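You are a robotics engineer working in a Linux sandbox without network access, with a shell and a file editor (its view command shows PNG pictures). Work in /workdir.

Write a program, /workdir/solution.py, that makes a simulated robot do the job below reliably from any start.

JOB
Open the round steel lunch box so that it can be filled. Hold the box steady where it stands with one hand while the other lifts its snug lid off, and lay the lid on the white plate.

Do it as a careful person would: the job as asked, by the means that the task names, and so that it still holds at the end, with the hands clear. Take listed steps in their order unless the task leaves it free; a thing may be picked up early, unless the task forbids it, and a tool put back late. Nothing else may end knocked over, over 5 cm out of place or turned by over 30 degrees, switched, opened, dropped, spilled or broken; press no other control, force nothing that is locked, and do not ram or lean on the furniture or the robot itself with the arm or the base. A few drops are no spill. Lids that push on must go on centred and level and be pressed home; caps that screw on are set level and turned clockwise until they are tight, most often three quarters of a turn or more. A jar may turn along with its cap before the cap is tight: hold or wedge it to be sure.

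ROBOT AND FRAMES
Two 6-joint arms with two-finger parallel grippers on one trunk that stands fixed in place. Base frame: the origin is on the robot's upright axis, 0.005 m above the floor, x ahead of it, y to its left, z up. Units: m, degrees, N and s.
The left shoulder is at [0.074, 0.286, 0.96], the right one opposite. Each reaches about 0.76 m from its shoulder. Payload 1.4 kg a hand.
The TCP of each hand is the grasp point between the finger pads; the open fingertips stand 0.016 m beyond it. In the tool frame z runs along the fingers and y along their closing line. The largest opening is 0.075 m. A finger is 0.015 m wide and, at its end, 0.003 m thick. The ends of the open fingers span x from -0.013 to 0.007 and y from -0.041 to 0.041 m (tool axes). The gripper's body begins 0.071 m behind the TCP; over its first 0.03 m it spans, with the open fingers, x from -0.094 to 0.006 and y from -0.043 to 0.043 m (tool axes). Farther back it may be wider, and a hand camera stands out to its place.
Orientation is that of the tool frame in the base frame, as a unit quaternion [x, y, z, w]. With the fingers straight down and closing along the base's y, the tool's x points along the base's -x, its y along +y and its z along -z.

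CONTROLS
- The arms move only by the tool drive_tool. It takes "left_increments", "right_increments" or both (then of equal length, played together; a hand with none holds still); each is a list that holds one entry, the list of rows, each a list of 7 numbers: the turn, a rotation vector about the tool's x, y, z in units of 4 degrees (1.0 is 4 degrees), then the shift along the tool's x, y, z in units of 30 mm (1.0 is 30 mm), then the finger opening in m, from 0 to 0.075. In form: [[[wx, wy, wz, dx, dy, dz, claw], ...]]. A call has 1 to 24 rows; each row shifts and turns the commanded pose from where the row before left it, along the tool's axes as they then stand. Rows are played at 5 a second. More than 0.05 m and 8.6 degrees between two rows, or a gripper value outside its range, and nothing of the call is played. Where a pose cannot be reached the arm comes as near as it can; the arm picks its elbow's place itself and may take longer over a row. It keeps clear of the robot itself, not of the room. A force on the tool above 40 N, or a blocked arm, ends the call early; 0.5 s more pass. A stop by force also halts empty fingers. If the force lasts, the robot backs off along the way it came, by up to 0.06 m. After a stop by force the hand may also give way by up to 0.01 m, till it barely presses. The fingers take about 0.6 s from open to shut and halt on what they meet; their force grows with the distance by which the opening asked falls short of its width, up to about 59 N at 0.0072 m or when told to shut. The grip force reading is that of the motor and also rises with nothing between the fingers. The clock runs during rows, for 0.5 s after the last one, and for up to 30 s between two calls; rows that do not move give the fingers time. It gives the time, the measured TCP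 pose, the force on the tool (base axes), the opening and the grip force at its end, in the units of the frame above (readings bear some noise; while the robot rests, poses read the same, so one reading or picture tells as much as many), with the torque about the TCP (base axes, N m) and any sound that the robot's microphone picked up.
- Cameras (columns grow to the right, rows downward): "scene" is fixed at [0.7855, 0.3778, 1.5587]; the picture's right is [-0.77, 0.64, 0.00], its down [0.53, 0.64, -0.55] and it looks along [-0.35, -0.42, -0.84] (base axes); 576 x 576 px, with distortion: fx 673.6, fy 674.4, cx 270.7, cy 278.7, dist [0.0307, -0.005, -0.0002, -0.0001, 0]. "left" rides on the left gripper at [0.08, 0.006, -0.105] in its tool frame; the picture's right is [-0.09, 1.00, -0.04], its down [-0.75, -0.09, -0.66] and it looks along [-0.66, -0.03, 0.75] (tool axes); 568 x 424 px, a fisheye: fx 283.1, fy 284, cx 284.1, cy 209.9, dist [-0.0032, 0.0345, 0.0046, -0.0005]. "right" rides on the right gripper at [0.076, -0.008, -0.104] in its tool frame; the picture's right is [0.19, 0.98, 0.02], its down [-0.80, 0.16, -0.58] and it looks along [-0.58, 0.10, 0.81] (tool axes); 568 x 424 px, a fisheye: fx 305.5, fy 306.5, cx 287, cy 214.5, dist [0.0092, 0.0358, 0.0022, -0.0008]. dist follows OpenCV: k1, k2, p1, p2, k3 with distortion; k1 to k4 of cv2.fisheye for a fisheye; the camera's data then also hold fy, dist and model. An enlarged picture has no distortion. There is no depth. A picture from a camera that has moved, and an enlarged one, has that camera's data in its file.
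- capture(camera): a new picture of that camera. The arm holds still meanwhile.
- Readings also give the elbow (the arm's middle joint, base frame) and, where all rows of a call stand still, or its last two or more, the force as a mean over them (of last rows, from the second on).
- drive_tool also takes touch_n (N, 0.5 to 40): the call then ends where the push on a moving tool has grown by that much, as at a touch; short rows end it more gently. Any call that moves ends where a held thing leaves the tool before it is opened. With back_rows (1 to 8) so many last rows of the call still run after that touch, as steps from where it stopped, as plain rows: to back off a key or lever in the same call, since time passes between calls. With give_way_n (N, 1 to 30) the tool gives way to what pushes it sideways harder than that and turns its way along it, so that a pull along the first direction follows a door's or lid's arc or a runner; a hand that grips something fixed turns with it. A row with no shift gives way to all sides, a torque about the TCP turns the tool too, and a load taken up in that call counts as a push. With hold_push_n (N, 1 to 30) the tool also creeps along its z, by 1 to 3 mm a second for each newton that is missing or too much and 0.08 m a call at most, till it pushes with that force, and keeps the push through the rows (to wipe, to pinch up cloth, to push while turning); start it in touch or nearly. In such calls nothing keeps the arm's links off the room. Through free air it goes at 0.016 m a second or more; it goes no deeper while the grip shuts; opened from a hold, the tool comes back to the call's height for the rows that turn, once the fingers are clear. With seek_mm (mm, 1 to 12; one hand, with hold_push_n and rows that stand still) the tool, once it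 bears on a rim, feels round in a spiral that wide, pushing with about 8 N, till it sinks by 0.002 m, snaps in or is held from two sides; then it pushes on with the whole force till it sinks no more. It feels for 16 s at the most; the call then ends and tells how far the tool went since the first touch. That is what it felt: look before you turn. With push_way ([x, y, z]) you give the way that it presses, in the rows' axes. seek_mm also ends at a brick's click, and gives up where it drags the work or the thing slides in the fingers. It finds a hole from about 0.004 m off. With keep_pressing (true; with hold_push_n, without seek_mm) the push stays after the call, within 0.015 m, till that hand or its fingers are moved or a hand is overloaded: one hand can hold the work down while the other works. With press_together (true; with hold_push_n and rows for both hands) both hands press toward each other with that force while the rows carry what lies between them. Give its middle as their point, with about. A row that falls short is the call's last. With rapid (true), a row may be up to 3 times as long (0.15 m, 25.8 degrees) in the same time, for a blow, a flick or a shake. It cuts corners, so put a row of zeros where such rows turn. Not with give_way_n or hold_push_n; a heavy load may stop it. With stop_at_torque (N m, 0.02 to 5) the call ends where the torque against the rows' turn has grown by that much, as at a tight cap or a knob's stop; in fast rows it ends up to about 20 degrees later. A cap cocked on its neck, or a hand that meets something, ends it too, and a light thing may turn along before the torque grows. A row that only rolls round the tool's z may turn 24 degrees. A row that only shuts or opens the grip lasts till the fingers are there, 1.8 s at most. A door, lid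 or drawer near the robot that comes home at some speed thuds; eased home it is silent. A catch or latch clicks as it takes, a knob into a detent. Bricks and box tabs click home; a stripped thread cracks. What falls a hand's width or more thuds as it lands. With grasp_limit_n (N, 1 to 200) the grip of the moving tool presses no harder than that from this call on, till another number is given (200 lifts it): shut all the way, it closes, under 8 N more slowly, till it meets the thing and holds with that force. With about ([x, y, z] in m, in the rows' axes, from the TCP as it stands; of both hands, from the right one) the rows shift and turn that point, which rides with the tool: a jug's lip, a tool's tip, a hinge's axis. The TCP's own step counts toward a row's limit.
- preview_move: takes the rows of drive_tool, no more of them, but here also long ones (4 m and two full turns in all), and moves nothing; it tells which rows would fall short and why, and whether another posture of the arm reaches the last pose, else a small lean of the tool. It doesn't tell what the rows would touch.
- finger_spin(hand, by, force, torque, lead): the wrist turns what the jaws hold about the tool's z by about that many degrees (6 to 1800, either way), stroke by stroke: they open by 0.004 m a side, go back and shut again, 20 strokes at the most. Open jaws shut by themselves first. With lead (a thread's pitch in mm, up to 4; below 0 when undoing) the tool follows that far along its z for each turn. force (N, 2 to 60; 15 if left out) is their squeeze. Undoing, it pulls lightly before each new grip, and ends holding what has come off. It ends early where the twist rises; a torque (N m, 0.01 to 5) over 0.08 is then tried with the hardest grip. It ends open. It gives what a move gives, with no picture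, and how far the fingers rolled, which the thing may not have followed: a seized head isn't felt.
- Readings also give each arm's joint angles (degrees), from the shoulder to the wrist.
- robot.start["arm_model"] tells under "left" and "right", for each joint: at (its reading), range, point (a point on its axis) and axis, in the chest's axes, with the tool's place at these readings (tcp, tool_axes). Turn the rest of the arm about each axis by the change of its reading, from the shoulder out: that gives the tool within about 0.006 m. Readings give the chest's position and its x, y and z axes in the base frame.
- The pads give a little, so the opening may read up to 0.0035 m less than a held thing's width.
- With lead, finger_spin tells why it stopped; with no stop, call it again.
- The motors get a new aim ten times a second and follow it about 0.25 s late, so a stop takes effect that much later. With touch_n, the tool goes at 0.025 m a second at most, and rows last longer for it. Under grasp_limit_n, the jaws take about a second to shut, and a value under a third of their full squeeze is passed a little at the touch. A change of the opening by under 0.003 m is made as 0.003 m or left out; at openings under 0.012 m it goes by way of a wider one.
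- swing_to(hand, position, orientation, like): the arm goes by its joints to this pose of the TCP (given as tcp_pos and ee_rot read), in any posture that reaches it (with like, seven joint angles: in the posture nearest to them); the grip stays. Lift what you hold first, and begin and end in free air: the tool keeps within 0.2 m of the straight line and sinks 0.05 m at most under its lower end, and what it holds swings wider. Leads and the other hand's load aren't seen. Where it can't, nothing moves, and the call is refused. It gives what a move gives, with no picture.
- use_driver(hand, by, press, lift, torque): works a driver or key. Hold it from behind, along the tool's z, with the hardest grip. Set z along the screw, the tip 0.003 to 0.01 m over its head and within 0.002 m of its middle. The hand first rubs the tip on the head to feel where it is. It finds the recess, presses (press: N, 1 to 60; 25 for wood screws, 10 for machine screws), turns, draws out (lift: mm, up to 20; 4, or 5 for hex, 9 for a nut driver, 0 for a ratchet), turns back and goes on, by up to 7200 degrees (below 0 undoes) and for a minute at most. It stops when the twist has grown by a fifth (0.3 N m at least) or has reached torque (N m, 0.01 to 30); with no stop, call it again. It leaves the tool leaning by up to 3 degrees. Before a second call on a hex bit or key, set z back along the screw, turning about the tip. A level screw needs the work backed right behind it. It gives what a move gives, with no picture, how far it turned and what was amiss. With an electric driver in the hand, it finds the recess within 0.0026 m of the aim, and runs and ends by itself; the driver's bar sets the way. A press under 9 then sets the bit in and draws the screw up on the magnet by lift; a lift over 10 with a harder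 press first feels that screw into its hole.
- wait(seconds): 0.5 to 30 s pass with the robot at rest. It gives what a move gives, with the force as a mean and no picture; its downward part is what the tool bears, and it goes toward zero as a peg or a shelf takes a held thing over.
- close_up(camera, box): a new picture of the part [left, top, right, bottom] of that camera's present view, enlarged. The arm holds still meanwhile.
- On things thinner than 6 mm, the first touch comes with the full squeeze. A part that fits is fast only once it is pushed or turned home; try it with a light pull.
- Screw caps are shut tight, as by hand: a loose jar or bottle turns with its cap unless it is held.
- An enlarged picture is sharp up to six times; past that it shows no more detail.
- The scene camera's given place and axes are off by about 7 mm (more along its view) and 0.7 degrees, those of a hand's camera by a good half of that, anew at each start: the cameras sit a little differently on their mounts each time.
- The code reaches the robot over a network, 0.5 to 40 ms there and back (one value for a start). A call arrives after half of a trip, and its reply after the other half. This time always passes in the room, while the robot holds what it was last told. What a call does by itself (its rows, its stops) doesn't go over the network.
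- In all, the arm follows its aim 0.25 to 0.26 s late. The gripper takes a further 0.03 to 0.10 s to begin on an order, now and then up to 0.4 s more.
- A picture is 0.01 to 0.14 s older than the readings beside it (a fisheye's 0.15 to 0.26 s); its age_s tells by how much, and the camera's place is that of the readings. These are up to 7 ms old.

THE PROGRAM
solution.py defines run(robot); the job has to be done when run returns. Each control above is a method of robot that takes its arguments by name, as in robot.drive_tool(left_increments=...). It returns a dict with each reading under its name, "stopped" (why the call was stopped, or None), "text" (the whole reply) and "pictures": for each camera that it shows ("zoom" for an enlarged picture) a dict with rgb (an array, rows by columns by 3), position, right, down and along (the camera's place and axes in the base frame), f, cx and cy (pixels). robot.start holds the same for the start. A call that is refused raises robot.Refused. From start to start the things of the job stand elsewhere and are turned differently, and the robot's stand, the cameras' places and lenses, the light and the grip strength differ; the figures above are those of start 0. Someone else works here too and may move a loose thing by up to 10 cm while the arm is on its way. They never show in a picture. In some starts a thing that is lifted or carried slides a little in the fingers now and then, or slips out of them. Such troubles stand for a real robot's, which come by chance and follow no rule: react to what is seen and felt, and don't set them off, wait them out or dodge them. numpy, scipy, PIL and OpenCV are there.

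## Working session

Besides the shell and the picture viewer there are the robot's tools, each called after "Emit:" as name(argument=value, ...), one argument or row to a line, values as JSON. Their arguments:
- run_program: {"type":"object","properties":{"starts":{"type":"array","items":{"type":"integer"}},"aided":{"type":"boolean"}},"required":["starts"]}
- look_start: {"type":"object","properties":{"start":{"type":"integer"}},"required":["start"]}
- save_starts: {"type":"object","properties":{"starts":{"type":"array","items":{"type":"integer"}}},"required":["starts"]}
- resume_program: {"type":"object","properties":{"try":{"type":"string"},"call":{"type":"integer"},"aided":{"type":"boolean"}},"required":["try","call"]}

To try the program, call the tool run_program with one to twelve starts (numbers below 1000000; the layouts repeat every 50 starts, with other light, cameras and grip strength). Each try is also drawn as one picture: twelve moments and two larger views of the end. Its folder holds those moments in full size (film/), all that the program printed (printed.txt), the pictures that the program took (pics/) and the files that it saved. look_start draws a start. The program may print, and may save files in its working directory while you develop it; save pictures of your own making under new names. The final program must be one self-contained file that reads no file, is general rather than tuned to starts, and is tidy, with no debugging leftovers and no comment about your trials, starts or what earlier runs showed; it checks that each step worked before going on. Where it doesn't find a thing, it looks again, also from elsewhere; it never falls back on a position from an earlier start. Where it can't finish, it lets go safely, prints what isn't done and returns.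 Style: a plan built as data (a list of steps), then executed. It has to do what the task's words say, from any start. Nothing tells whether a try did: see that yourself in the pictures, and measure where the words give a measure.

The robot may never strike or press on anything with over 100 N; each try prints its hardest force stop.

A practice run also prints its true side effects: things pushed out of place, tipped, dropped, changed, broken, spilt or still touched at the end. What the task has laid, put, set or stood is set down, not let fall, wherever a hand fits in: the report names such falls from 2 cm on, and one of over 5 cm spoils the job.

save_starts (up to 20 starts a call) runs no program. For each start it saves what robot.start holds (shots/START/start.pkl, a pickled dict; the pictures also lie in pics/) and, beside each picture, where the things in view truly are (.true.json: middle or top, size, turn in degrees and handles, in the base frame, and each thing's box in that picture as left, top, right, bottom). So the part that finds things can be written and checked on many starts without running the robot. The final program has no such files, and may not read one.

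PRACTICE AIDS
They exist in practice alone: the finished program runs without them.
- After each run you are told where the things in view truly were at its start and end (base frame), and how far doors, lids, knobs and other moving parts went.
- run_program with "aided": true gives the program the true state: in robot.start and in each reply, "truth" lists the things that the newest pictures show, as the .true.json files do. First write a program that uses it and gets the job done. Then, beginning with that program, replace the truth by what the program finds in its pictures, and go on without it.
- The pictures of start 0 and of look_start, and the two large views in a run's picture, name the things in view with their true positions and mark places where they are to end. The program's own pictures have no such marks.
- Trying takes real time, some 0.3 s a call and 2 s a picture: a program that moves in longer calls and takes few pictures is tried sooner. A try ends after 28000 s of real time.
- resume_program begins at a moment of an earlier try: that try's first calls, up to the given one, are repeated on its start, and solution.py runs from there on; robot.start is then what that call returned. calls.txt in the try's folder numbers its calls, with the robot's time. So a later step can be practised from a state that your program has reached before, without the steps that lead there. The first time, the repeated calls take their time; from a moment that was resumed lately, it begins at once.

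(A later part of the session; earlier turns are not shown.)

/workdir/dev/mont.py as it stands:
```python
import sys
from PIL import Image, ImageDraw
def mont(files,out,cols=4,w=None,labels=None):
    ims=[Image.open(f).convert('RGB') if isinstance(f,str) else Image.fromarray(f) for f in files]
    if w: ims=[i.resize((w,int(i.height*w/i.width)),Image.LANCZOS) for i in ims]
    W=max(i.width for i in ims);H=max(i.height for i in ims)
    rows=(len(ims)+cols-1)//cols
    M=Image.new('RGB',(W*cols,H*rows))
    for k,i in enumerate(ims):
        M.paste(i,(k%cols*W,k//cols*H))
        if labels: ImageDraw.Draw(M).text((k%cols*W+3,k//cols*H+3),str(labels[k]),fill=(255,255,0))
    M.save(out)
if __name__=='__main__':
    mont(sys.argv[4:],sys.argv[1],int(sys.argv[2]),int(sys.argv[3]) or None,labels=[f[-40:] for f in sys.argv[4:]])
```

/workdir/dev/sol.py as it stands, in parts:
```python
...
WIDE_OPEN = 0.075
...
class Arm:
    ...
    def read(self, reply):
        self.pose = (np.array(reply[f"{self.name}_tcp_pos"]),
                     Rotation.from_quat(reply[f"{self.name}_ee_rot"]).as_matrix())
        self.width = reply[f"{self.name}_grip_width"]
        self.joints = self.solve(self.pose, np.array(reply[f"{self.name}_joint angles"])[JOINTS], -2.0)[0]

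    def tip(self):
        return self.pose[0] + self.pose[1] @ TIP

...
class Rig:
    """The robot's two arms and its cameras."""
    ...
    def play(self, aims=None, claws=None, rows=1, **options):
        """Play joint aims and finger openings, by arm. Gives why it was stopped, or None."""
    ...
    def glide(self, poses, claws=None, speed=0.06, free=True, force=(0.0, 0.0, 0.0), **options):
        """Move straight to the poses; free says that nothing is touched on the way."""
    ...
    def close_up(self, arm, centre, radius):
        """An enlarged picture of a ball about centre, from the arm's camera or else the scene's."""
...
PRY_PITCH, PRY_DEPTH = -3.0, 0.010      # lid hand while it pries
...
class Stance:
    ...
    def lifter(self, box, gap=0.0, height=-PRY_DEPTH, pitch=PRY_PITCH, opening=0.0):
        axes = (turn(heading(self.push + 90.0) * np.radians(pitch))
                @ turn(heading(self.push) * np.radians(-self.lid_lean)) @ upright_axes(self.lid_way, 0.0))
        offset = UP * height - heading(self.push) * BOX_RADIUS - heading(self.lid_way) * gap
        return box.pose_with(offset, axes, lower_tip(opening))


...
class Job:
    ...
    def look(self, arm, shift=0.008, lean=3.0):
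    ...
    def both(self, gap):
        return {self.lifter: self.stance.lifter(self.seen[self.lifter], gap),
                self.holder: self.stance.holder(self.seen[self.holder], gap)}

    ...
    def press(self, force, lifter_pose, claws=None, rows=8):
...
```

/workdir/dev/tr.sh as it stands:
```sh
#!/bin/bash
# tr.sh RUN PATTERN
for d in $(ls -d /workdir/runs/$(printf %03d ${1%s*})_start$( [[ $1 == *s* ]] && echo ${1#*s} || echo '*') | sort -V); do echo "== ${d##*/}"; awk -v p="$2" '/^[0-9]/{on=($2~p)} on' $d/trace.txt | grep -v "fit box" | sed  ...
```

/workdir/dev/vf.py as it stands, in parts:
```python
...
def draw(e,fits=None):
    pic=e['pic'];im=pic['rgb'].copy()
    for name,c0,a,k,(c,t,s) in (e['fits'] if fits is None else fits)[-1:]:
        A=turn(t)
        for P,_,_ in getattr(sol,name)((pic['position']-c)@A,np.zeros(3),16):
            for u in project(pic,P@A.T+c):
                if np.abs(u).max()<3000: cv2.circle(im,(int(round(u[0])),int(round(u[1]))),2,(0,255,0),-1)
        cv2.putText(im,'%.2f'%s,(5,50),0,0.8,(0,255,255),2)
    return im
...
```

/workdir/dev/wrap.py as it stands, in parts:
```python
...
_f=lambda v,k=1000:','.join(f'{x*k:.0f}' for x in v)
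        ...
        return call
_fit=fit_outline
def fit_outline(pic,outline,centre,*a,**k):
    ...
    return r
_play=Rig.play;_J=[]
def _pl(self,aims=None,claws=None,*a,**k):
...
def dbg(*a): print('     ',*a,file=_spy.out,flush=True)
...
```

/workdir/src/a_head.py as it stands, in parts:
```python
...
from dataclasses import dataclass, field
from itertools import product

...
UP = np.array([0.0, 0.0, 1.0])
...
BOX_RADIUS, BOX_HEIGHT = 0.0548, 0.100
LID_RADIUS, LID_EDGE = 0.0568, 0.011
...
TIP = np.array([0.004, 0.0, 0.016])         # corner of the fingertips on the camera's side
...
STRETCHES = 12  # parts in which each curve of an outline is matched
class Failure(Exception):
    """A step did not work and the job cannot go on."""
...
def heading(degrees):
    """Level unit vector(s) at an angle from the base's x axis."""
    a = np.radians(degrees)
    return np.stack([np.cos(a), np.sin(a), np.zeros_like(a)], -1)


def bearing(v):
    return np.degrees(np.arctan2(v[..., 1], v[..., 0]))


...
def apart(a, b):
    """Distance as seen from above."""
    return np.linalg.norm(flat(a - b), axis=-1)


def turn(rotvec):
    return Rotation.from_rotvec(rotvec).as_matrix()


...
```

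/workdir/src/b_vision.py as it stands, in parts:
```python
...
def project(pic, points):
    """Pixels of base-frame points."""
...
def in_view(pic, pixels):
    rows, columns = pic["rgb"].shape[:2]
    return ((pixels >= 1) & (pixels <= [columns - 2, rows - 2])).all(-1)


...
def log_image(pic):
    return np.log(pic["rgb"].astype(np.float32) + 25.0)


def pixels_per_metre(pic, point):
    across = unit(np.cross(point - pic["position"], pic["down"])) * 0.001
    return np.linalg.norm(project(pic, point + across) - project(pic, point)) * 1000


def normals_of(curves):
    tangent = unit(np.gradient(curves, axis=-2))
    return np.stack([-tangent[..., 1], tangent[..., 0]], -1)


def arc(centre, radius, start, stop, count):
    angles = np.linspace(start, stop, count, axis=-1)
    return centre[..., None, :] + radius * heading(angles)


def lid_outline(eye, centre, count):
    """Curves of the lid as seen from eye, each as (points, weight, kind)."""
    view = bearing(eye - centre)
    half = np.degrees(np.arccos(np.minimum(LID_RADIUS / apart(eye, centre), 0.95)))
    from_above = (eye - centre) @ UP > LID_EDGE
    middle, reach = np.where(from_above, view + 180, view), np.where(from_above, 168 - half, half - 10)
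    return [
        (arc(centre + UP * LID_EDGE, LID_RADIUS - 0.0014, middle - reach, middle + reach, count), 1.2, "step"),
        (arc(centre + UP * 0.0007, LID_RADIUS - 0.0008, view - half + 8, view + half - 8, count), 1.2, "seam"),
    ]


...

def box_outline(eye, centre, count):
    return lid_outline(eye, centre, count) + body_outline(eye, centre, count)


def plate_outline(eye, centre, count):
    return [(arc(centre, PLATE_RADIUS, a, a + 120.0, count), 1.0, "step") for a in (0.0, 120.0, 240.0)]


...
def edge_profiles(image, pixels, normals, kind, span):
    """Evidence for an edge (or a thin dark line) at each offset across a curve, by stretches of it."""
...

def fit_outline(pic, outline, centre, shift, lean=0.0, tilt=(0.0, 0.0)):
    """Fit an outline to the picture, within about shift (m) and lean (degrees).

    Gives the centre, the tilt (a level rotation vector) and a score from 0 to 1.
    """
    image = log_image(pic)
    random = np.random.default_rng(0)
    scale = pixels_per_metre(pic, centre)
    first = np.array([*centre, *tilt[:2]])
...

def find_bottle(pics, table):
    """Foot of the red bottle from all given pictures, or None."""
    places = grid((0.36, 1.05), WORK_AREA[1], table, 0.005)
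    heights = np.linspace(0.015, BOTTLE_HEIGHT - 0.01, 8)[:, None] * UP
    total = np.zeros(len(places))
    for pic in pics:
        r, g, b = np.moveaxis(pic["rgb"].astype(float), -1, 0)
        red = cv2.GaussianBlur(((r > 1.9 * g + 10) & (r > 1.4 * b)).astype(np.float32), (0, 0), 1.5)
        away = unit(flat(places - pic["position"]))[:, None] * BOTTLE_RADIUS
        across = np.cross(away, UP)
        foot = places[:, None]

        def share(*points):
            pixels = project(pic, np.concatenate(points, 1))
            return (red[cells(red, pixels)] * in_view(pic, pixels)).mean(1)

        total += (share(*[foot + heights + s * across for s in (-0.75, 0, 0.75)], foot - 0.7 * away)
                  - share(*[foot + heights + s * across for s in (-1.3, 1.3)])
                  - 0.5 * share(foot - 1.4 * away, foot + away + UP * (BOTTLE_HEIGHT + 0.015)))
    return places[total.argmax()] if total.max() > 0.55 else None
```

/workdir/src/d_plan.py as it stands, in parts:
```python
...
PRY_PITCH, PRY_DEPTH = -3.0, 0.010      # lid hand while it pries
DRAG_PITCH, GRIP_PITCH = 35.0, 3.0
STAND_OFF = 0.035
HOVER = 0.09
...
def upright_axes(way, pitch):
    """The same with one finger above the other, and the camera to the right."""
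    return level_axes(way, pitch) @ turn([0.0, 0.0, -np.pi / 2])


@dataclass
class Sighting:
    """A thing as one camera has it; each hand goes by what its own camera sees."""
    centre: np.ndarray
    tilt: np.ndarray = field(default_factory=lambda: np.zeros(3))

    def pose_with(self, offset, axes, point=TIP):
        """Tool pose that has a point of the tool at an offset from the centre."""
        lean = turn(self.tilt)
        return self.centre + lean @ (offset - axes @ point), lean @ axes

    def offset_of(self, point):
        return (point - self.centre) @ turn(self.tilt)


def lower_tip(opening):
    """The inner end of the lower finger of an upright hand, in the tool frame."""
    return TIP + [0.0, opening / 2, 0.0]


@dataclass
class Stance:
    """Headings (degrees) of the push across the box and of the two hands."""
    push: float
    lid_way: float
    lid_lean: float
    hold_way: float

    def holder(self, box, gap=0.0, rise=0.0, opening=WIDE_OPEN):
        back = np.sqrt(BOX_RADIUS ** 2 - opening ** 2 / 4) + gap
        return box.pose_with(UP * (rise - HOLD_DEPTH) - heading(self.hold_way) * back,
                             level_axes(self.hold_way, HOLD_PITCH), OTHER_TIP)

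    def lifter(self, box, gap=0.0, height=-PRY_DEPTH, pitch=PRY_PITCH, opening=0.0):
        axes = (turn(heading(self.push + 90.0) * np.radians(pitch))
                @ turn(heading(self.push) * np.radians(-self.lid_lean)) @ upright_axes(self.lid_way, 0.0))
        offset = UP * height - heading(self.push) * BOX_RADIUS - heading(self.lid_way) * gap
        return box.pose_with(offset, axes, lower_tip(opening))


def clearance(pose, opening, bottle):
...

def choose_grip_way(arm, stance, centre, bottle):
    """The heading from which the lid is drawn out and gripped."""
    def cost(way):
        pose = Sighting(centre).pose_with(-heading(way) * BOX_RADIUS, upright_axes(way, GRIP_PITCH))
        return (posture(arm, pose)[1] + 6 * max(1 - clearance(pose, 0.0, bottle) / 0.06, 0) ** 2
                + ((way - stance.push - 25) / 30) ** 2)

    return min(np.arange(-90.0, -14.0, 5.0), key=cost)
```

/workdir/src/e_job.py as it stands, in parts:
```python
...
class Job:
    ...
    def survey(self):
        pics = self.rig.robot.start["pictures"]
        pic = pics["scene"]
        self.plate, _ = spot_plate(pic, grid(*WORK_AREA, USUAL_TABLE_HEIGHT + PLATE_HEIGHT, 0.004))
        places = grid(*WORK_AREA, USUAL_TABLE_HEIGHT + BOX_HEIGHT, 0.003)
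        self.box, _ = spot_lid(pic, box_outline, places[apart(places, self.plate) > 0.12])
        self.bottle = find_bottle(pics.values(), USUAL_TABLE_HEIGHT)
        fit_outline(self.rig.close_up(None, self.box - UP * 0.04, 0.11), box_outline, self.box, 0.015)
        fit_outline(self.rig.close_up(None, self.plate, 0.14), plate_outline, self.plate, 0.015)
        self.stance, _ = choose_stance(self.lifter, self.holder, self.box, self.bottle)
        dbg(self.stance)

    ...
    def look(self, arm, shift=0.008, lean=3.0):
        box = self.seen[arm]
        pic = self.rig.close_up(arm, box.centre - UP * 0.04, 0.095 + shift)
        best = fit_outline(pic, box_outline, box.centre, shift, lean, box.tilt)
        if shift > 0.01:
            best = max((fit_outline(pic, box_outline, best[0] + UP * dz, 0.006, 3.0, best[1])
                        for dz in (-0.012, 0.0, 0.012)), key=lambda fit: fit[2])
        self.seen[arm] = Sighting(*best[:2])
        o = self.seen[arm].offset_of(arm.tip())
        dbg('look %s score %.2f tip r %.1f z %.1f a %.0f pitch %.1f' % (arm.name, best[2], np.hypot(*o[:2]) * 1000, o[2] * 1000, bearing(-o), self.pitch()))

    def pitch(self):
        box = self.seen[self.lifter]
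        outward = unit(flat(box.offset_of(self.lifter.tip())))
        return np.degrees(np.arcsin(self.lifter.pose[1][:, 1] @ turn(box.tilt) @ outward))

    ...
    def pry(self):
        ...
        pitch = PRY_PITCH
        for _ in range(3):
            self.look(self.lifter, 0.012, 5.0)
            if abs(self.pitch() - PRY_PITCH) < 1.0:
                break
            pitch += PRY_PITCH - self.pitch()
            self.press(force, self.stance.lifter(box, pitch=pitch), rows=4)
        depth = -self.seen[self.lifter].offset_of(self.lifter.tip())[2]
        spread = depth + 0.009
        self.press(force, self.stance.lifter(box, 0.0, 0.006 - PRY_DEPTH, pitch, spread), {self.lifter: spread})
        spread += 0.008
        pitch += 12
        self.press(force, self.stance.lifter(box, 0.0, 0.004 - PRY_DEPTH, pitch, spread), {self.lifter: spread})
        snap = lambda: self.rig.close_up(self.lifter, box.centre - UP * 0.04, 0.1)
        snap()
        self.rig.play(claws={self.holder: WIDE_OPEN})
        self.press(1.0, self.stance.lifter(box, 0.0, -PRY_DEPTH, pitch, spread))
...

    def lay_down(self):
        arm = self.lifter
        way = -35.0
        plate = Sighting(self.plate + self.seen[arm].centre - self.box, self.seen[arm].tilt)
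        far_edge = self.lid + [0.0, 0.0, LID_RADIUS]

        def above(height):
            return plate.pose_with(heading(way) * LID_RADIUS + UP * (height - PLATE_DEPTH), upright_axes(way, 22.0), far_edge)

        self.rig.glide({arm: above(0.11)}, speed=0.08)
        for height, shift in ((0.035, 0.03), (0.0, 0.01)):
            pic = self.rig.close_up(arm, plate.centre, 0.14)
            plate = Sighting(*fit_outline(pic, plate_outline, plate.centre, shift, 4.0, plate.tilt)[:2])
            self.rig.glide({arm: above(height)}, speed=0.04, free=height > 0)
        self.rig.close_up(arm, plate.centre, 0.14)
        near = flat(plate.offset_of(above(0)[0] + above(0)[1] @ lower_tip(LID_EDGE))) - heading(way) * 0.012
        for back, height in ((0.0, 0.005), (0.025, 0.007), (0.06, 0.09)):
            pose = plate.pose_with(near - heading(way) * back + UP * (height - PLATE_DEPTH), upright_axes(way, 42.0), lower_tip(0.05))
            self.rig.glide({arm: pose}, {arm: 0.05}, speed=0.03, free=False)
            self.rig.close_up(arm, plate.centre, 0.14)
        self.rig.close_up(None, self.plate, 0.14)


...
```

View /workdir/dev/m1.png

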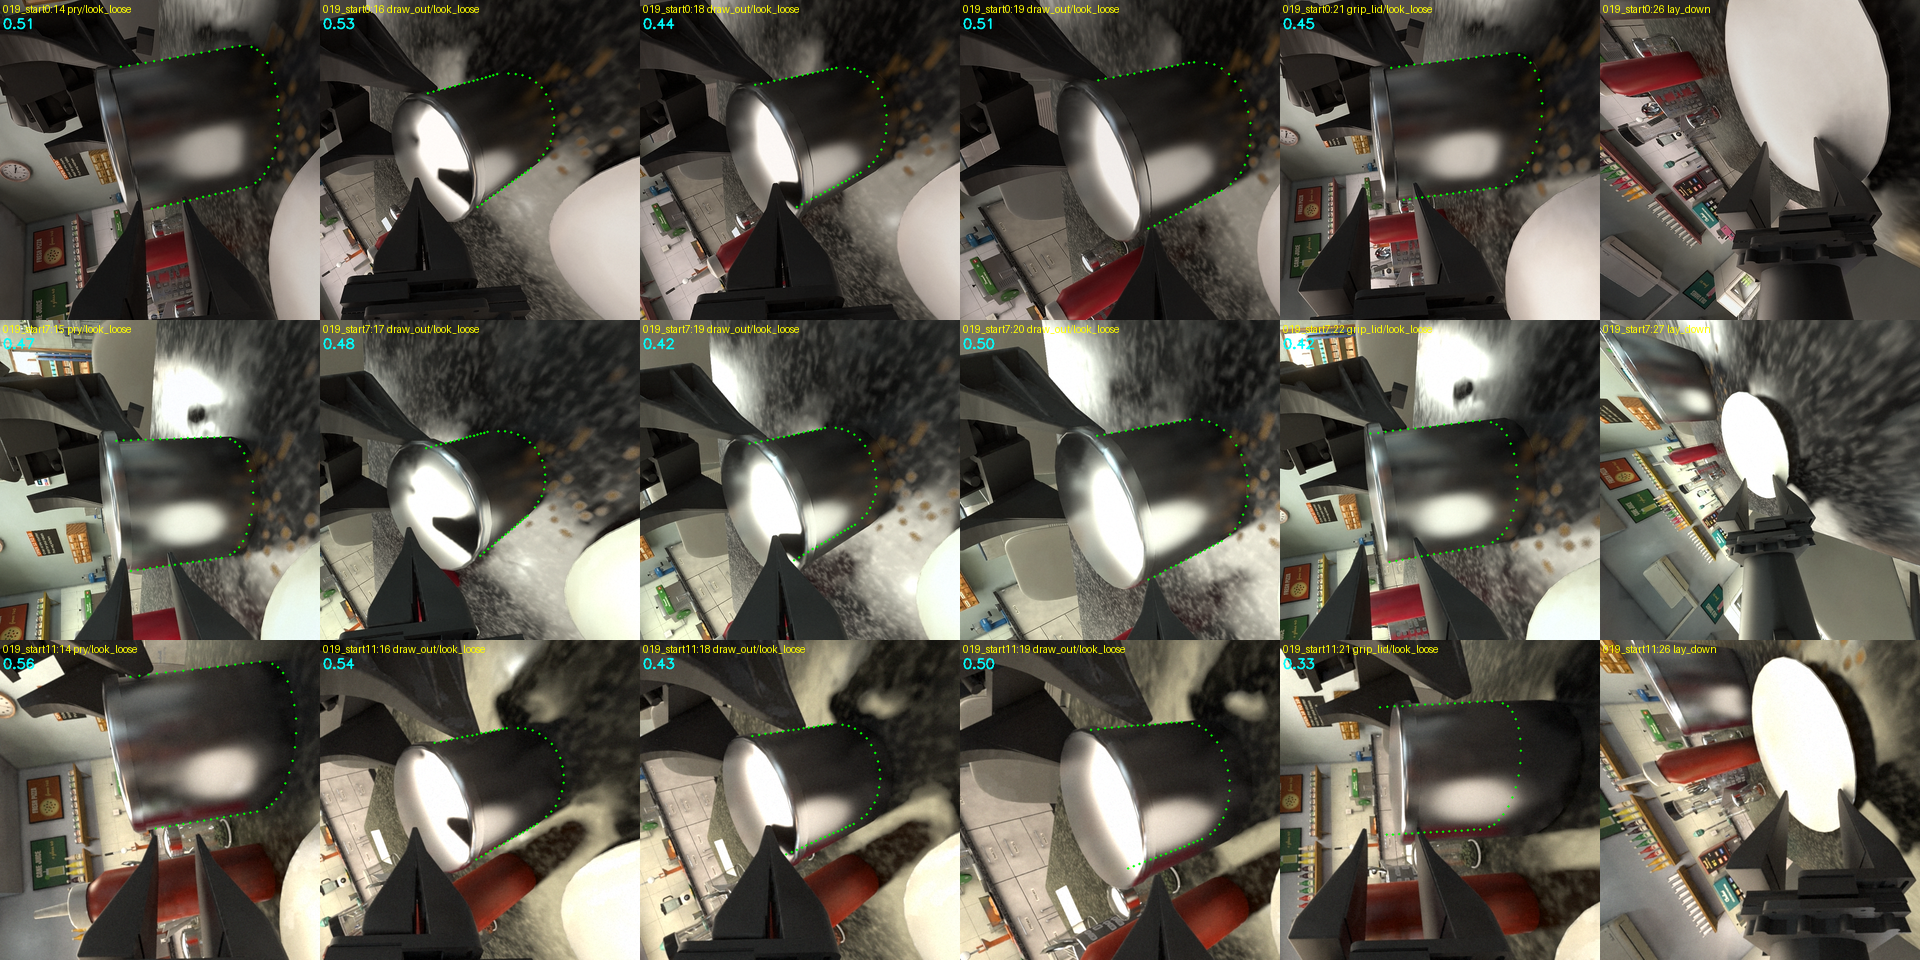

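```bash
cd /workdir && dev/tr.sh 19s7 'draw' L | grep -v "offset\|PIC"; dev/tr.sh 19s0 'pry' | head -9;  dev/tr.sh 19s11 'pry' | head -9; grep "fit box" runs/019_start7/trace.txt | tail -2
```

```text
== 019_start7
33 draw_out t38 L 500,135,903 F 0,-0,-3 w0.0 g42 
     fit lid_outline 542,33,852 moved -18,-14,-6 tilt [0.8 3.8] score 0.40
     fit body_outline 537,38,852 moved 17,9,1 tilt [-0.  1.] score 0.51
35 draw_out t40 L 534,59,890 F -5,2,1 w0.0 g41 
     fit lid_outline 542,36,848 moved 0,3,-4 tilt [0.5 2.4] score 0.40
     fit body_outline 539,41,849 moved 2,0,0 tilt [-0.8  0.8] score 0.48
37 draw_out t42 L 534,63,876 F 0,0,4 w0.0 g42 
     fit lid_outline 544,39,848 moved 1,3,-0 tilt [0.5 2.8] score 0.43
     fit body_outline 540,44,849 moved -1,-0,0 tilt [-0.6  0.6] score 0.47
39 draw_out t44 L 521,90,875 F 3,-0,1 w0.0 g41 
     fit lid_outline 545,37,848 moved 15,-27,-1 tilt [0.4 2.5] score 0.43
     fit body_outline 547,31,848 moved -8,14,-0 tilt [0.1 0.7] score 0.42
41 draw_out t46 L 530,79,886 F -4,1,1 w0.0 g42 
42 draw_out t47 L 503,136,887 F 5,-1,-3 w0.0 g41 
     fit lid_outline 542,32,850 moved -4,-5,2 tilt [0.4 1.1] score 0.44
     fit body_outline 537,42,850 moved -6,16,0 tilt [-1.  -0.1] score 0.50
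== 019_start0
16 pry/press t19 L 601,-19,828 F -6,18,3 w0.0 g42 | R 594,-128,822 F 6,-18,0 w75.1 g0 
17 pry t20 L 600,-19,829 F -0,18,-0 w0.0 g41 | R 594,-128,822 F 1,-16,0 w74.3 g20 
18 pry/look PIC 9 right box 600,-85,790 y-59 t0 lid 600,-85,848 y-59 t0
      look right score 0.47 tip r 42.8 z -22.9 a 86 pitch -3.5
19 pry/look PIC 10 left box 600,-85,790 y-59 t0 lid 600,-85,848 y-59 t0
      look left score 0.56 tip r 56.8 z -8.2 a -96 pitch -3.3
20 pry/press t24 L 599,-20,830 F 7,16,-4 w16.6 g0 | R 594,-129,822 F -9,-15,0 w73.1 g12 
21 pry/press t26 L 600,-23,846 F 9,14,-2 w25.6 g0 | R 597,-130,823 F -9,-14,1 w73.1 g13 
== 019_start11
18 pry/press t23 L 696,6,846 F 6,15,-3 w0.0 g39 | R 697,-85,842 F -5,-18,1 w74.9 g0 
19 pry t24 L 698,7,846 F 4,17,-2 w0.0 g39 | R 697,-85,843 F 6,-17,-1 w73.3 g13 
20 pry/look PIC 9 right box 715,-53,799 y-1 t0 lid 715,-53,858 y-1 t0
      look right score 0.44 tip r 43.0 z -21.7 a 71 pitch -3.7
21 pry/look PIC 10 left box 715,-53,799 y-1 t0 lid 715,-53,858 y-1 t0
      look left score 0.49 tip r 55.6 z -6.9 a -85 pitch -3.7
22 pry/press t26 L 699,9,844 F 8,13,-6 w14.8 g0 | R 697,-84,842 F -1,-18,1 w72.6 g8 
23 pry/press t29 L 711,14,859 F 8,14,-2 w24.3 g0 | R 690,-76,842 F 1,-16,1 w73.0 g10 
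     fit box_outline 533,43,849 moved -0,0,0 tilt [ 0.4 -0.5] score 0.49
     fit box_outline 532,43,850 moved -0,0,-12 tilt [ 0.2 -0.6] score 0.46
```

```bash
cd /workdir && cat > dev/x1.py <<'E'

def run(robot):
    self = Job(robot)
    for step in (self.survey, self.hover, self.close_in): step()
    force = 20.0; L=self.lifter
    self.rest = self.both(0.0)
    box = self.seen[L]
    self.press(force, self.rest[L])
    self.rig.play(claws={self.holder: WIDE_OPEN - 0.003})
    self.look(L, 0.012, 5.0)
    for w in (0.0,0.004,0.008,0.012,0.016,0.020):
        self.press(force, self.stance.lifter(box, 0.0, min(w,0.006) - PRY_DEPTH, PRY_PITCH, w), {L: w}, rows=1)
        self.rig.close_up(L, L.tip(), 0.019)
E
cat dev/sol.py dev/x1.py dev/wrap.py > solution.py
```

```text
(no output)
```

Emit:
run_program(
  starts=[0,11,3],
  aided=true,
)

```text
start 0: the program ran to its end; ended at 28 s after 31 calls; force stops 0; side effects: tiffin is still touched; tiffin/cap is still touched; picture: runs/020_start0/film.png
truly, at the start (base frame, m): steel lunch box middle [0.601, -0.083, 0.79], turned -58.0 degrees; snack plate middle [0.572, 0.115, 0.749], turned -5.0 degrees; lunch box lid middle [0.601, -0.083, 0.848], turned -58.0 degrees
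truly, at the end (base frame, m): steel lunch box middle [0.602, -0.084, 0.79], turned -59.0 degrees; snack plate middle [0.572, 0.115, 0.749], turned -5.0 degrees; lunch box lid middle [0.602, -0.084, 0.848], turned -59.0 degrees; ketchup bottle middle [0.832, -0.095, 0.82], turned 19.0 degrees; nozzle cap middle [0.832, -0.095, 0.927], turned 19.0 degrees; jar cap middle [0.875, -0.168, 0.813], turned 170.0 degrees; oregano jar middle [0.875, -0.168, 0.771], turned 170.0 degrees; jar cap middle [0.893, 0.005, 0.813], turned 48.0 degrees; chilli flakes jar middle [0.893, 0.005, 0.771], turned 48.0 degrees; spoon middle [0.943, -0.104, 0.823], turned -134.0 degrees; fork middle [0.954, -0.057, 0.824], turned 106.0 degrees; cutlery holder middle [0.962, -0.084, 0.797], turned -34.0 degrees; fan of folded napkins middle [1.047, -0.051, 0.8], turned 85.0 degrees

start 11: the program ran to its end; ended at 29 s after 31 calls; force stops 0; side effects: tiffin is still touched; tiffin/cap is still touched; picture: runs/020_start11/film.png
truly, at the start (base frame, m): steel lunch box middle [0.717, -0.053, 0.799], turned 0.0 degrees; snack plate middle [0.614, 0.139, 0.759], turned -4.0 degrees
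truly, at the end (base frame, m): steel lunch box middle [0.714, -0.054, 0.8], turned -1.0 degrees; snack plate middle [0.614, 0.139, 0.759], turned -4.0 degrees; lunch box lid middle [0.714, -0.054, 0.861], turned -1.0 degrees; ketchup bottle middle [0.758, 0.058, 0.829], turned -2.0 degrees; nozzle cap middle [0.758, 0.058, 0.936], turned -2.0 degrees; jar cap middle [0.824, 0.001, 0.823], turned -122.0 degrees; oregano jar middle [0.824, 0.001, 0.78], turned -122.0 degrees; jar cap middle [0.86, 0.139, 0.823], turned 61.0 degrees; chilli flakes jar middle [0.86, 0.139, 0.78], turned 61.0 degrees; fork middle [0.92, 0.057, 0.833], turned 149.0 degrees; spoon middle [0.944, 0.015, 0.833], turned -90.0 degrees; cutlery holder middle [0.944, 0.042, 0.807], turned 10.0 degrees; spoon middle [0.968, 0.056, 0.833], turned 30.0 degrees; fan of folded napkins middle [1.026, 0.094, 0.81], turned 91.0 degrees; napkin holder middle [1.034, 0.071, 0.79], turned 91.0 degrees; fan of folded napkins middle [1.042, 0.048, 0.815], turned 91.0 degrees

start 3: the program ran to its end; ended at 27 s after 30 calls; force stops 0; side effects: tiffin is still touched; tiffin/cap is still touched; picture: runs/020_start3/film.png
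truly, at the start (base frame, m): steel lunch box middle [0.62, -0.035, 0.791], turned -35.0 degrees; snack plate middle [0.53, 0.22, 0.75], turned -2.0 degrees; lunch box lid middle [0.62, -0.035, 0.849], turned -35.0 degrees; nozzle cap middle [0.736, 0.103, 0.928], turned 6.0 degrees
truly, at the end (base frame, m): steel lunch box middle [0.619, -0.035, 0.791], turned -37.0 degrees; snack plate middle [0.53, 0.22, 0.75], turned -2.0 degrees; lunch box lid middle [0.62, -0.036, 0.854], turned -38.0 degrees; ketchup bottle middle [0.736, 0.103, 0.821], turned 6.0 degrees; nozzle cap middle [0.736, 0.103, 0.928], turned 6.0 degrees; jar cap middle [0.796, 0.009, 0.814], turned 174.0 degrees; oregano jar middle [0.796, 0.009, 0.772], turned 174.0 degrees; jar cap middle [0.815, 0.103, 0.814], turned 77.0 degrees; chilli flakes jar middle [0.815, 0.103, 0.772], turned 77.0 degrees; fork middle [0.895, 0.096, 0.825], turned -169.0 degrees; cutlery holder middle [0.922, 0.102, 0.798], turned 52.0 degrees; spoon middle [0.941, 0.081, 0.825], turned -48.0 degrees; spoon middle [0.931, 0.127, 0.825], turned 72.0 degrees; fan of folded napkins middle [1.012, 0.077, 0.801], turned 88.0 degrees; napkin holder middle [1.02, 0.054, 0.781], turned 88.0 degrees; fan of folded napkins middle [1.027, 0.031, 0.806], turned 88.0 degrees
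```

```bash
cd /workdir && for s in 0 3 11; do tail -13 runs/020_start$s/trace.txt | sed -E 's/\| R [^s]*//' | tr '\n' '~' | sed -E 's/~[0-9]+  PIC [0-9]+ left//g' | tr '~' '\n'; done; python3 dev/vf.py 5 384 20:-6,-4,-3,-2,-1
```

```text
      look left score 0.58 tip r 56.2 z -11.4 a -95 pitch -3.3
20 press t23 L 600,-19,826 F 5,16,-2 w0.0 g41  box 601,-85,790 y-59 t0 lid 601,-85,848 y-59 t0
22 press t24 L 600,-19,827 F 9,15,-4 w4.0 g0  box 601,-85,790 y-59 t0 lid 601,-85,848 y-59 t0
24 press t25 L 600,-19,829 F 9,16,-4 w7.7 g0  box 601,-85,790 y-59 t0 lid 601,-85,848 y-59 t0
26 press t27 L 600,-19,830 F 8,15,-5 w11.0 g0  box 601,-84,790 y-59 t0 lid 601,-85,848 y-59 t0
28 press t27 L 599,-19,828 F 9,15,-5 w15.5 g0  box 602,-84,790 y-59 t0 lid 602,-84,848 y-59 t0
30 press t28 L 598,-19,827 F 9,15,-6 w19.8 g0  box 602,-84,790 y-59 t0 lid 602,-84,848 y-59 t0
      look left score 0.60 tip r 55.9 z -6.7 a -94 pitch -2.7
19 press t22 L 614,28,837 F -4,17,2 w0.0 g42  box 620,-36,791 y-37 t0 lid 620,-36,849 y-37 t0
21 press t23 L 614,28,836 F 6,16,-4 w4.0 g0  box 620,-35,791 y-37 t0 lid 620,-35,849 y-37 t0
23 press t25 L 614,29,838 F 7,16,-5 w7.3 g0  box 619,-35,791 y-37 t0 lid 620,-35,849 y-37 t0
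25 press t26 L 614,29,838 F 9,15,-5 w12.1 g0  box 620,-35,791 y-37 t0 lid 620,-36,851 y-38 t1
27 press t26 L 614,29,840 F 8,15,-5 w16.1 g0  box 619,-35,791 y-37 t0 lid 620,-36,852 y-38 t4
29 press t27 L 614,29,841 F 8,16,-5 w20.0 g0  box 619,-35,791 y-37 t0 lid 620,-36,854 y-38 t6
      look left score 0.55 tip r 55.6 z -13.3 a -84 pitch -3.3
20 press t24 L 698,6,841 F 10,13,-6 w0.0 g39  box 715,-55,799 y-1 t0 lid 715,-55,858 y-1 t0
22 press t25 L 697,7,842 F 8,14,-4 w3.8 g0  box 714,-54,800 y-1 t0 lid 714,-54,858 y-1 t0
24 press t26 L 698,7,844 F 7,14,-4 w7.6 g0  box 714,-54,799 y-1 t0 lid 714,-54,858 y-1 t0
26 press t28 L 698,7,846 F 6,15,-6 w11.4 g0  box 714,-54,799 y-1 t0 lid 714,-54,858 y-1 t0
28 press t29 L 698,7,847 F 3,15,-4 w15.2 g0  box 714,-54,800 y-1 t0 lid 714,-54,859 y-1 t1
30 press t30 L 699,7,849 F 4,15,-4 w20.1 g0  box 714,-54,800 y-1 t0 lid 714,-54,861 y-1 t4
```

View /workdir/dev/m1.png

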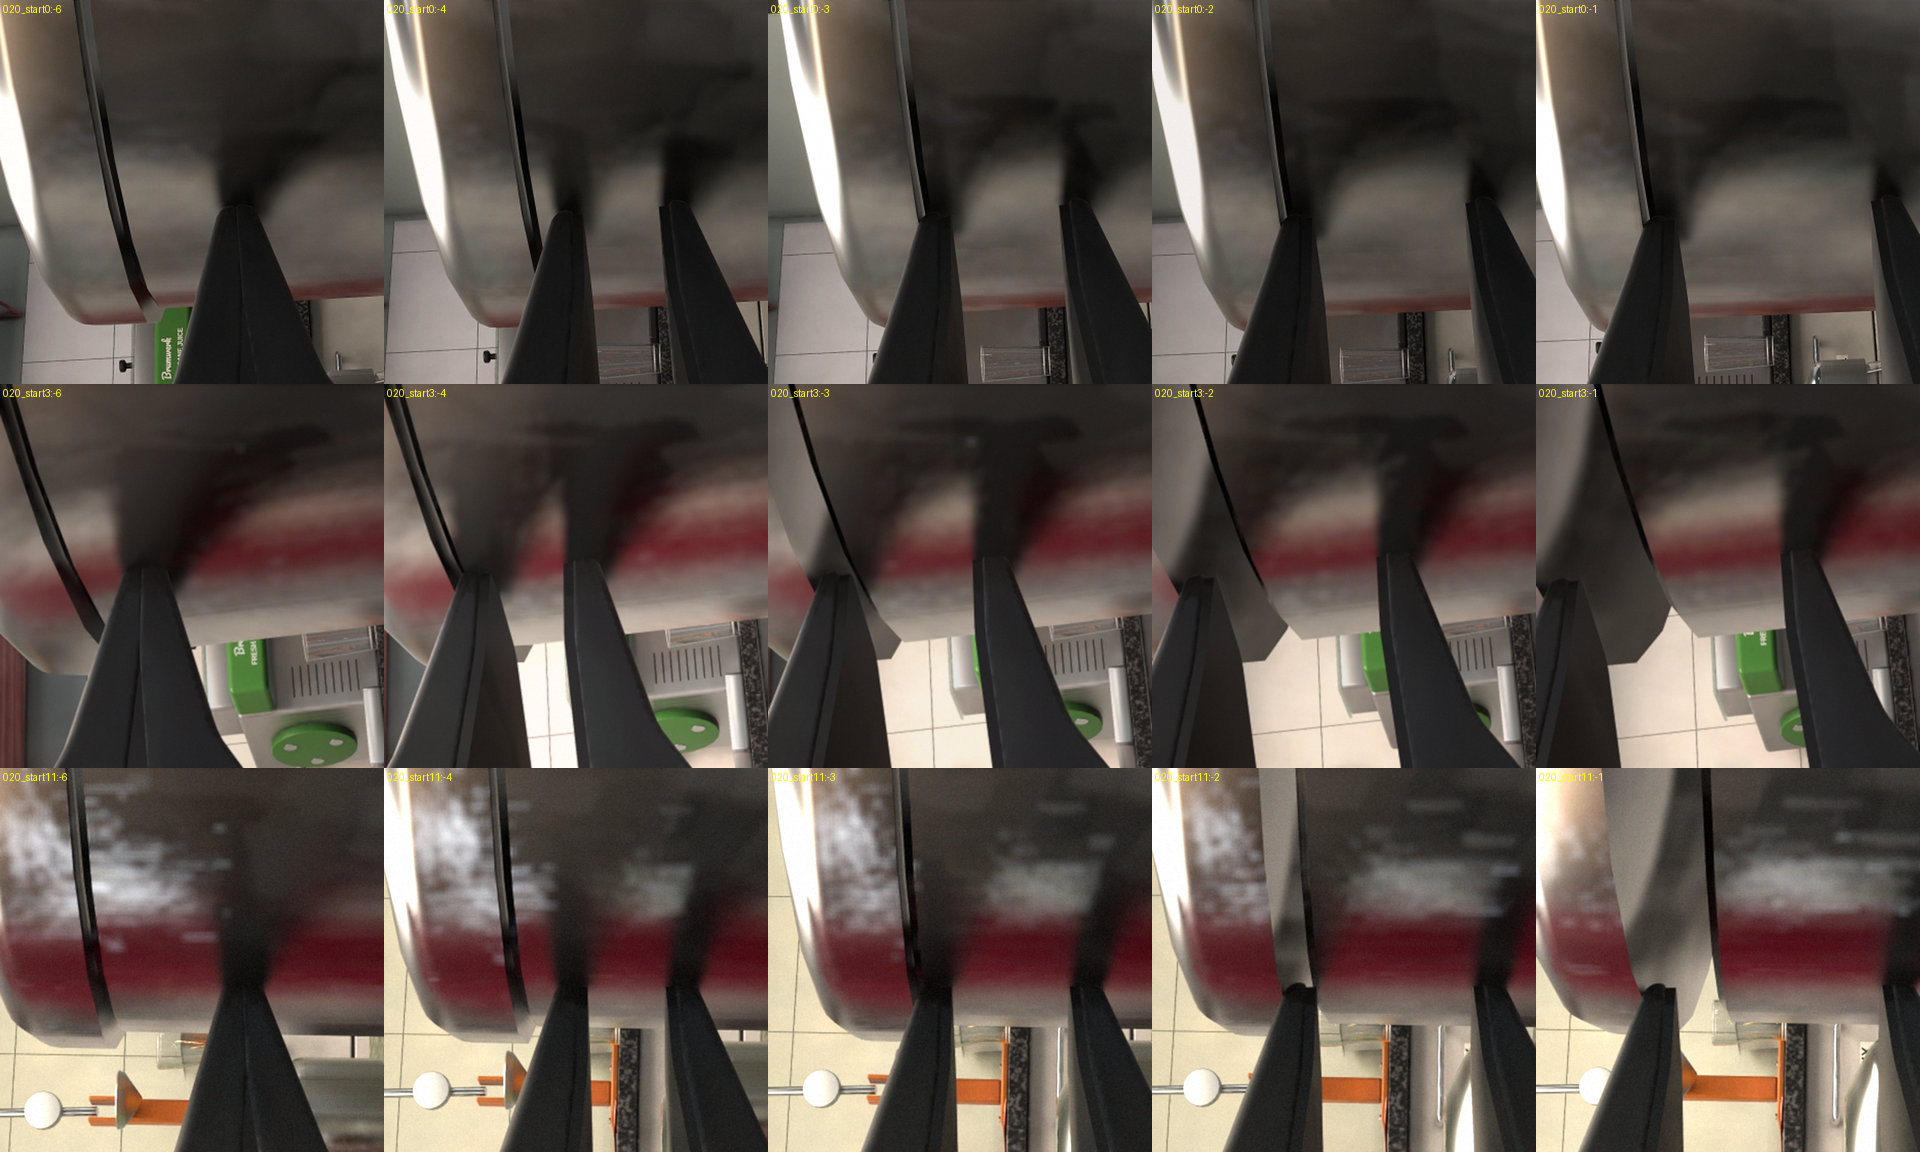

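```bash
cd /workdir && python3 - <<'E'
s=open('src/b_vision.py').read()
s=s.replace('''def plate_outline''','''def loose_outline(eye, centre, count, dx, dy, lift, way):
    """Curves of the box with its lid shifted, and lifted at the edge that a hand heading that way meets."""
    axes = turn(heading(way + 90.0) * lift / (2 * LID_RADIUS))
    middle = centre + [dx, dy, lift / 2]
    lid_eye = (eye - middle) @ axes
    lid = lid_outline(lid_eye, np.zeros(3), count)
    lid += [(side, 0.4, "step") for side in flanks(lid_eye, np.zeros(3), LID_RADIUS, 0.001, 0.008, count)]
    rim = (near_arc(eye, centre, BOX_RADIUS, count), 0.8, "seam")
    return [(points @ axes.T + middle, *rest) for points, *rest in lid] + [rim] + body_outline(eye, centre, count)


def plate_outline''')
a=s.index('def lid_outline'); b=s.index('def box_outline')
s=s[:a]+'''def facing(eye, centre, radius):
    """Bearing of the eye from an upright cylinder, and half the angle of the side that it sees."""
    return bearing(eye - centre), np.degrees(np.arccos(np.minimum(radius / apart(eye, centre), 0.95)))


def near_arc(eye, centre, radius, count):
    view, half = facing(eye, centre, radius)
    return arc(centre, radius, view - half + 9, view + half - 9, count)


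def flanks(eye, centre, radius, low, high, count):
    view, half = facing(eye, centre, radius)
    heights = np.linspace(low, high, count)[:, None] * UP
    return [(centre + radius * heading(view + side * half))[..., None, :] + heights for side in (1, -1)]


def lid_outline(eye, centre, count):
    """Curves of the lid as seen from eye, each as (points, weight, kind)."""
    view, half = facing(eye, centre, LID_RADIUS)
    from_above = (eye - centre) @ UP > LID_EDGE
    middle, reach = np.where(from_above, view + 180, view), np.where(from_above, 168 - half, half - 10)
    return [(arc(centre + UP * LID_EDGE, LID_RADIUS - 0.0014, middle - reach, middle + reach, count), 1.2, "step"),
            (near_arc(eye, centre + UP * 0.0007, LID_RADIUS - 0.0008, count), 1.2, "seam")]


def body_outline(eye, centre, count):
    """Curves of the box without its lid: the two sides and the foot."""
    sides = flanks(eye, centre, BOX_RADIUS, 0.005 - BOX_HEIGHT, -0.006, count)
    foot = near_arc(eye, centre - UP * (BOX_HEIGHT - 0.001), BOX_RADIUS - 0.001, count)
    return [(side, 0.7, "step") for side in sides] + [(foot, 0.5, "step")]


'''+s[b:]
a=s.index('def fit_outline'); b=s.index('def find_bottle')
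s=s[:a]+'''@dataclass
class Sighting:
    """A thing as one camera has it; each hand goes by what its own camera sees."""
    centre: np.ndarray
    tilt: np.ndarray = field(default_factory=lambda: np.zeros(3))  # a level rotation vector
    shape: np.ndarray = field(default_factory=lambda: np.zeros(0))  # further numbers that its outline takes
    score: float = 0.0  # how well the outline matched, from 0 to 1

    def pose_with(self, offset, axes, point=TIP):
        """Tool pose that has a point of the tool at an offset from the centre."""
        lean = turn(self.tilt)
        return self.centre + lean @ (offset - axes @ point), lean @ axes

    def offset_of(self, point):
        return (point - self.centre) @ turn(self.tilt)


def fit_outline(pic, outline, guess, shift, lean=0.0, leeway=()):
    """Fit an outline to the picture, within about shift (m), lean (degrees) and leeway (shape) of a guess."""
    image = log_image(pic)
    random = np.random.default_rng(0)
    first = np.array([*guess.centre, *guess.tilt[:2], *guess.shape])
    limits = np.array([*np.broadcast_to(shift, 3), *np.radians([lean, lean]), *leeway]) + 1e-9
    reach = (max(*limits[:3], *leeway) * 1.6 + limits[3] * 0.1) * pixels_per_metre(pic, guess.centre)

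    def curves(pose):
        axes = turn([*pose[3:5], 0.0])
        parts = outline((pic["position"] - pose[:3]) @ axes, np.zeros(3), STRETCHES * 12, *pose[5:])
        return project(pic, np.array([part[0] for part in parts]) @ axes.T + pose[:3]), parts

    pose = first
    for share in (1.0, 0.4, 0.12):
        pixels, parts = curves(pose)
        normals = normals_of(pixels)
        span = int(reach * share) + 8
        evidence = np.concatenate([edge_profiles(image, p, n, part[2], span)
                                   for p, n, part in zip(pixels, normals, parts)])
        evidence[~in_view(pic, pixels).reshape(len(evidence), -1).all(1)] = 0.15
        weights = np.repeat([part[1] for part in parts], STRETCHES)
        slopes = np.array([((curves(pose + 1e-6 * e)[0] - pixels) * normals).sum(-1)
                           .reshape(len(evidence), -1).mean(1) / 1e-6 for e in np.eye(len(pose))])

        def rate(steps, blur):
            table = gaussian_filter1d(maximum_filter1d(evidence, 2 * int(blur) + 1, axis=1), max(blur, 0.6), axis=1)
            at = np.clip(steps @ slopes + span, 0, 2 * span - 1e-6)
            low, rows = at.astype(int), np.arange(len(table))
            found = table[rows, low] * (1 + low - at) + table[rows, low + 1] * (at - low)
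            return found @ weights / weights.sum() - 0.01 * (((pose + steps - first) / limits) ** 2).sum(1)

        steps = random.normal(size=(20000, len(pose))) * limits * share * 0.6
        blur = span / 12
        while True:
            scores = rate(steps, blur)
            best = steps[np.argsort(-scores)[:150]]
            if blur < 0.25:
                break
            stiffness = slopes @ slopes.T / len(evidence) / (0.5 * blur) ** 2 + np.diag((limits * share * 0.3) ** -2.0)
            spread = np.linalg.cholesky(np.linalg.inv(stiffness))
            steps = np.vstack([best, np.repeat(best, 30, 0) + random.normal(size=(4500, len(pose))) @ spread.T])
            blur *= 0.7
        pose = pose + best[0]
    return Sighting(pose[:3], np.array([*pose[3:5], 0.0]), pose[5:], scores.max())


def best_of(sightings):
    return max(sightings, key=lambda sighting: sighting.score)


def fit_shut_box(pic, guess, shift, lean):
    """Fit the shut box. The lid's upper and lower edges look alike, so both ways of reading them are tried."""
    rough = fit_outline(pic, box_outline, Sighting(guess.centre, guess.tilt), shift, lean)
    return best_of(fit_outline(pic, box_outline, Sighting(rough.centre + UP * dz, rough.tilt), 0.006, 3.0)
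                   for dz in (-LID_EDGE, 0.0, LID_EDGE))


def fit_loose_lid(pic, guess, way, lifts):
    """Fit the box and the lid on it; the shape is the lid's shift in x and y and the lift of its edge."""
    shifted = guess.shape[:2] if len(guess.shape) else np.zeros(2)
    return best_of(fit_outline(pic, partial(loose_outline, way=way), Sighting(guess.centre, guess.tilt, np.r_[shifted, lift]),
                               (0.008, 0.008, 0.005), 3.0, (0.007, 0.007, 0.003)) for lift in lifts)


'''+s[b:]
open('src/b_vision.py','w').write(s)
s=open('src/a_head.py').read()
s=s.replace("from itertools","from functools import partial\nfrom itertools")
open('src/a_head.py','w').write(s)
s=open('src/d_plan.py').read()
a=s.index('@dataclass\nclass Sighting'); b=s.index('def lower_tip')
s=s[:a]+s[b:]
s=s[:s.index('def choose_grip_way')]
s=s.replace("DRAG_PITCH, GRIP_PITCH = 35.0, 3.0","GRIP_PITCH = 11.0")
open('src/d_plan.py','w').write(s)

s=open('dev/wrap.py').read()
a=s.index('_fit=fit_outline'); b=s.index('_play=Rig.play')
s=s[:a]+'''_depth=[0]
def _wrapfit(name):
    f=globals()[name]
    def g(pic,*a,**k):
        _depth[0]+=1
        try: r=f(pic,*a,**k)
        finally: _depth[0]-=1
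        if '_i' in pic and not _depth[0]:
            o,kw,guess={'fit_shut_box':lambda:('box_outline',{},a[0]),'fit_loose_lid':lambda:('loose_outline',{'way':a[1]},a[0]),'fit_outline':lambda:(a[0].__name__,{},a[1])}[name]()
            if o!='finger_outline': _spy.log[pic['_i']]['fits'].append((o,kw,vars(guess),vars(r)))
            print('     fit',o[:-8],_f(r.centre),'moved',_f(r.centre-guess.centre),'tilt',np.degrees(r.tilt[:2]).round(1),'shape',_f(r.shape),'score %.2f'%r.score,file=_spy.out,flush=True)
        return r
    globals()[name]=g
for _n in('fit_outline','fit_shut_box','fit_loose_lid'): _wrapfit(_n)
'''+s[b:]
open('dev/wrap.py','w').write(s)
s=open('dev/vf.py').read()
s=s.replace("for name,c0,a,k,(c,t,s) in (e['fits'] if fits is None else fits)[-1:]:\n","for name,kw,g,r in (e['fits'] if fits is None else fits)[-2:]:\n        c,t,s=r['centre'],r['tilt'],r['score']\n").replace("np.zeros(3),16):","np.zeros(3),12,*r['shape'],**kw):")
open('dev/vf.py','w').write(s)

s=open('src/e_job.py').read()
s=s.replace("box_outline, self.box, 0.015)","box_outline, Sighting(self.box), 0.015)").replace("plate_outline, self.plate, 0.015)","plate_outline, Sighting(self.plate), 0.015)")
a=s.index("        best = fit_outline(pic, box_outline"); b=s.index("        o = self.seen[arm].offset_of")
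s=s[:a]+"        self.seen[arm] = fit_shut_box(pic, box, shift, lean)\n"+s[b:]
s=s.replace("best[2], np.hypot","self.seen[arm].score, np.hypot")
s=s.replace("force = 20.0","force = 28.0")
a=s.index("        spread = depth + 0.009"); b=s.index("    def lay_down")
s=s[:a]+'''        spread = depth + 0.007
        self.press(force, self.stance.lifter(box, 0.0, 0.006 - PRY_DEPTH, pitch, spread), {self.lifter: spread})
        self.look_loose((0.0, 0.005, 0.01))
        self.press(force, self.stance.lifter(box, pitch=pitch), {self.lifter: 0.0, self.holder: WIDE_OPEN})
        self.press(1.5, self.stance.lifter(box, pitch=pitch))
        self.seen[self.lifter] = box

    def look_loose(self, lifts=(0.0,)):
        arm = self.lifter
        box = self.seen[arm]
        self.seen[arm] = fit_loose_lid(self.rig.close_up(arm, box.centre - UP * 0.03, 0.1), box, self.stance.push, lifts)
        o = self.seen[arm].offset_of(arm.pose[0] + arm.pose[1] @ lower_tip(arm.width))
        dbg('lower tip r %.1f z %.1f a %.0f pitch %.1f' % (np.hypot(*o[:2]) * 1000, o[2] * 1000, bearing(-o), self.pitch()))

    def at_lid(self, gap, height, opening):
        st = self.stance
        return self.seen[self.lifter].pose_with(-heading(st.push) * (BOX_RADIUS + gap) + UP * height,
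                                                turn(heading(st.push + 90) * np.radians(GRIP_PITCH)) @ upright_axes(st.lid_way, 0.0), lower_tip(opening))

    def draw_out(self):
        arm, st = self.lifter, self.stance
        self.rig.glide({arm: st.lifter(self.seen[arm], 0.02)}, free=False)
        self.rig.reach({arm: self.at_lid(0.012, -0.007, 0.07)}, {arm: 0.07}, within=0.003)
        self.look_loose()
        self.rig.glide({arm: self.at_lid(-0.003, -0.007, 0.07)}, speed=0.02, free=False)
        self.look_loose()
        self.rig.play(claws={arm: 0.034}, rows=10)
        self.look_loose((0.0, 0.005, 0.01, 0.015))

    def grip_lid(self):
        arm = self.lifter
        self.rig.glide({arm: self.at_lid(-0.025, 0.01, 0.034)}, speed=0.02, free=False)
        self.look_loose((0.005, 0.01, 0.015))
        self.rig.play(claws={arm: 0.0}, rows=6)
        self.lid = (self.seen[arm].centre + np.r_[self.seen[arm].shape[:2], 0.01] - arm.pose[0]) @ arm.pose[1]
        self.lid[1] = LID_EDGE / 2 + 0.001

    def lift_off(self):
        arm, st = self.lifter, self.stance
        self.rig.glide({arm: self.at_lid(0.0, 0.06, LID_EDGE)}, speed=0.03)
        c = arm.pose[0] + arm.pose[1] @ self.lid
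        fit_outline(self.rig.close_up(arm, c, 0.09), lid_outline, Sighting(c, np.cross(UP, -arm.pose[1][:, 1])), 0.012, 4.0)
        arm = self.holder
        self.rig.glide({arm: st.holder(self.seen[arm], STAND_OFF)}, {arm: WIDE_OPEN}, free=False)
        self.rig.glide({arm: st.holder(self.seen[arm], 0.07, HOVER)}, speed=0.1)
        if self.lifter.width < 0.005:
            raise Failure("no lid")

'''+s[b:]
s=s.replace("Sighting(*fit_outline(pic, plate_outline, plate.centre, shift, 4.0, plate.tilt)[:2])","fit_outline(pic, plate_outline, plate, shift, 4.0)")
open('src/e_job.py','w').write(s)
E
bash dev/mk.sh dev; python3 -c "import solution"
cat > dev/tp.sh <<'E'
#!/bin/bash
# compact picture lines: tp.sh RUN PATTERN
/workdir/dev/tr.sh $1 "$2" L | grep -vE "^[0-9]+ [^ ]+ t[0-9]+ L[^S]*$" | sed -E 's/ left / /; s/\/look[_a-z]*//; s/fit ([a-z]+) [^ ]+ moved [^ ]+ tilt [^s]*shape/\1/; s/ y-?[0-9]+ t([0-9]+)$/ t\1/; s/lower tip //;s/PIC /#/' | tr '\n' '~' | sed -E 's/~ +/ | /g' | tr '~' '\n'
E
chmod +x dev/tp.sh
```

```text
(no output)
```

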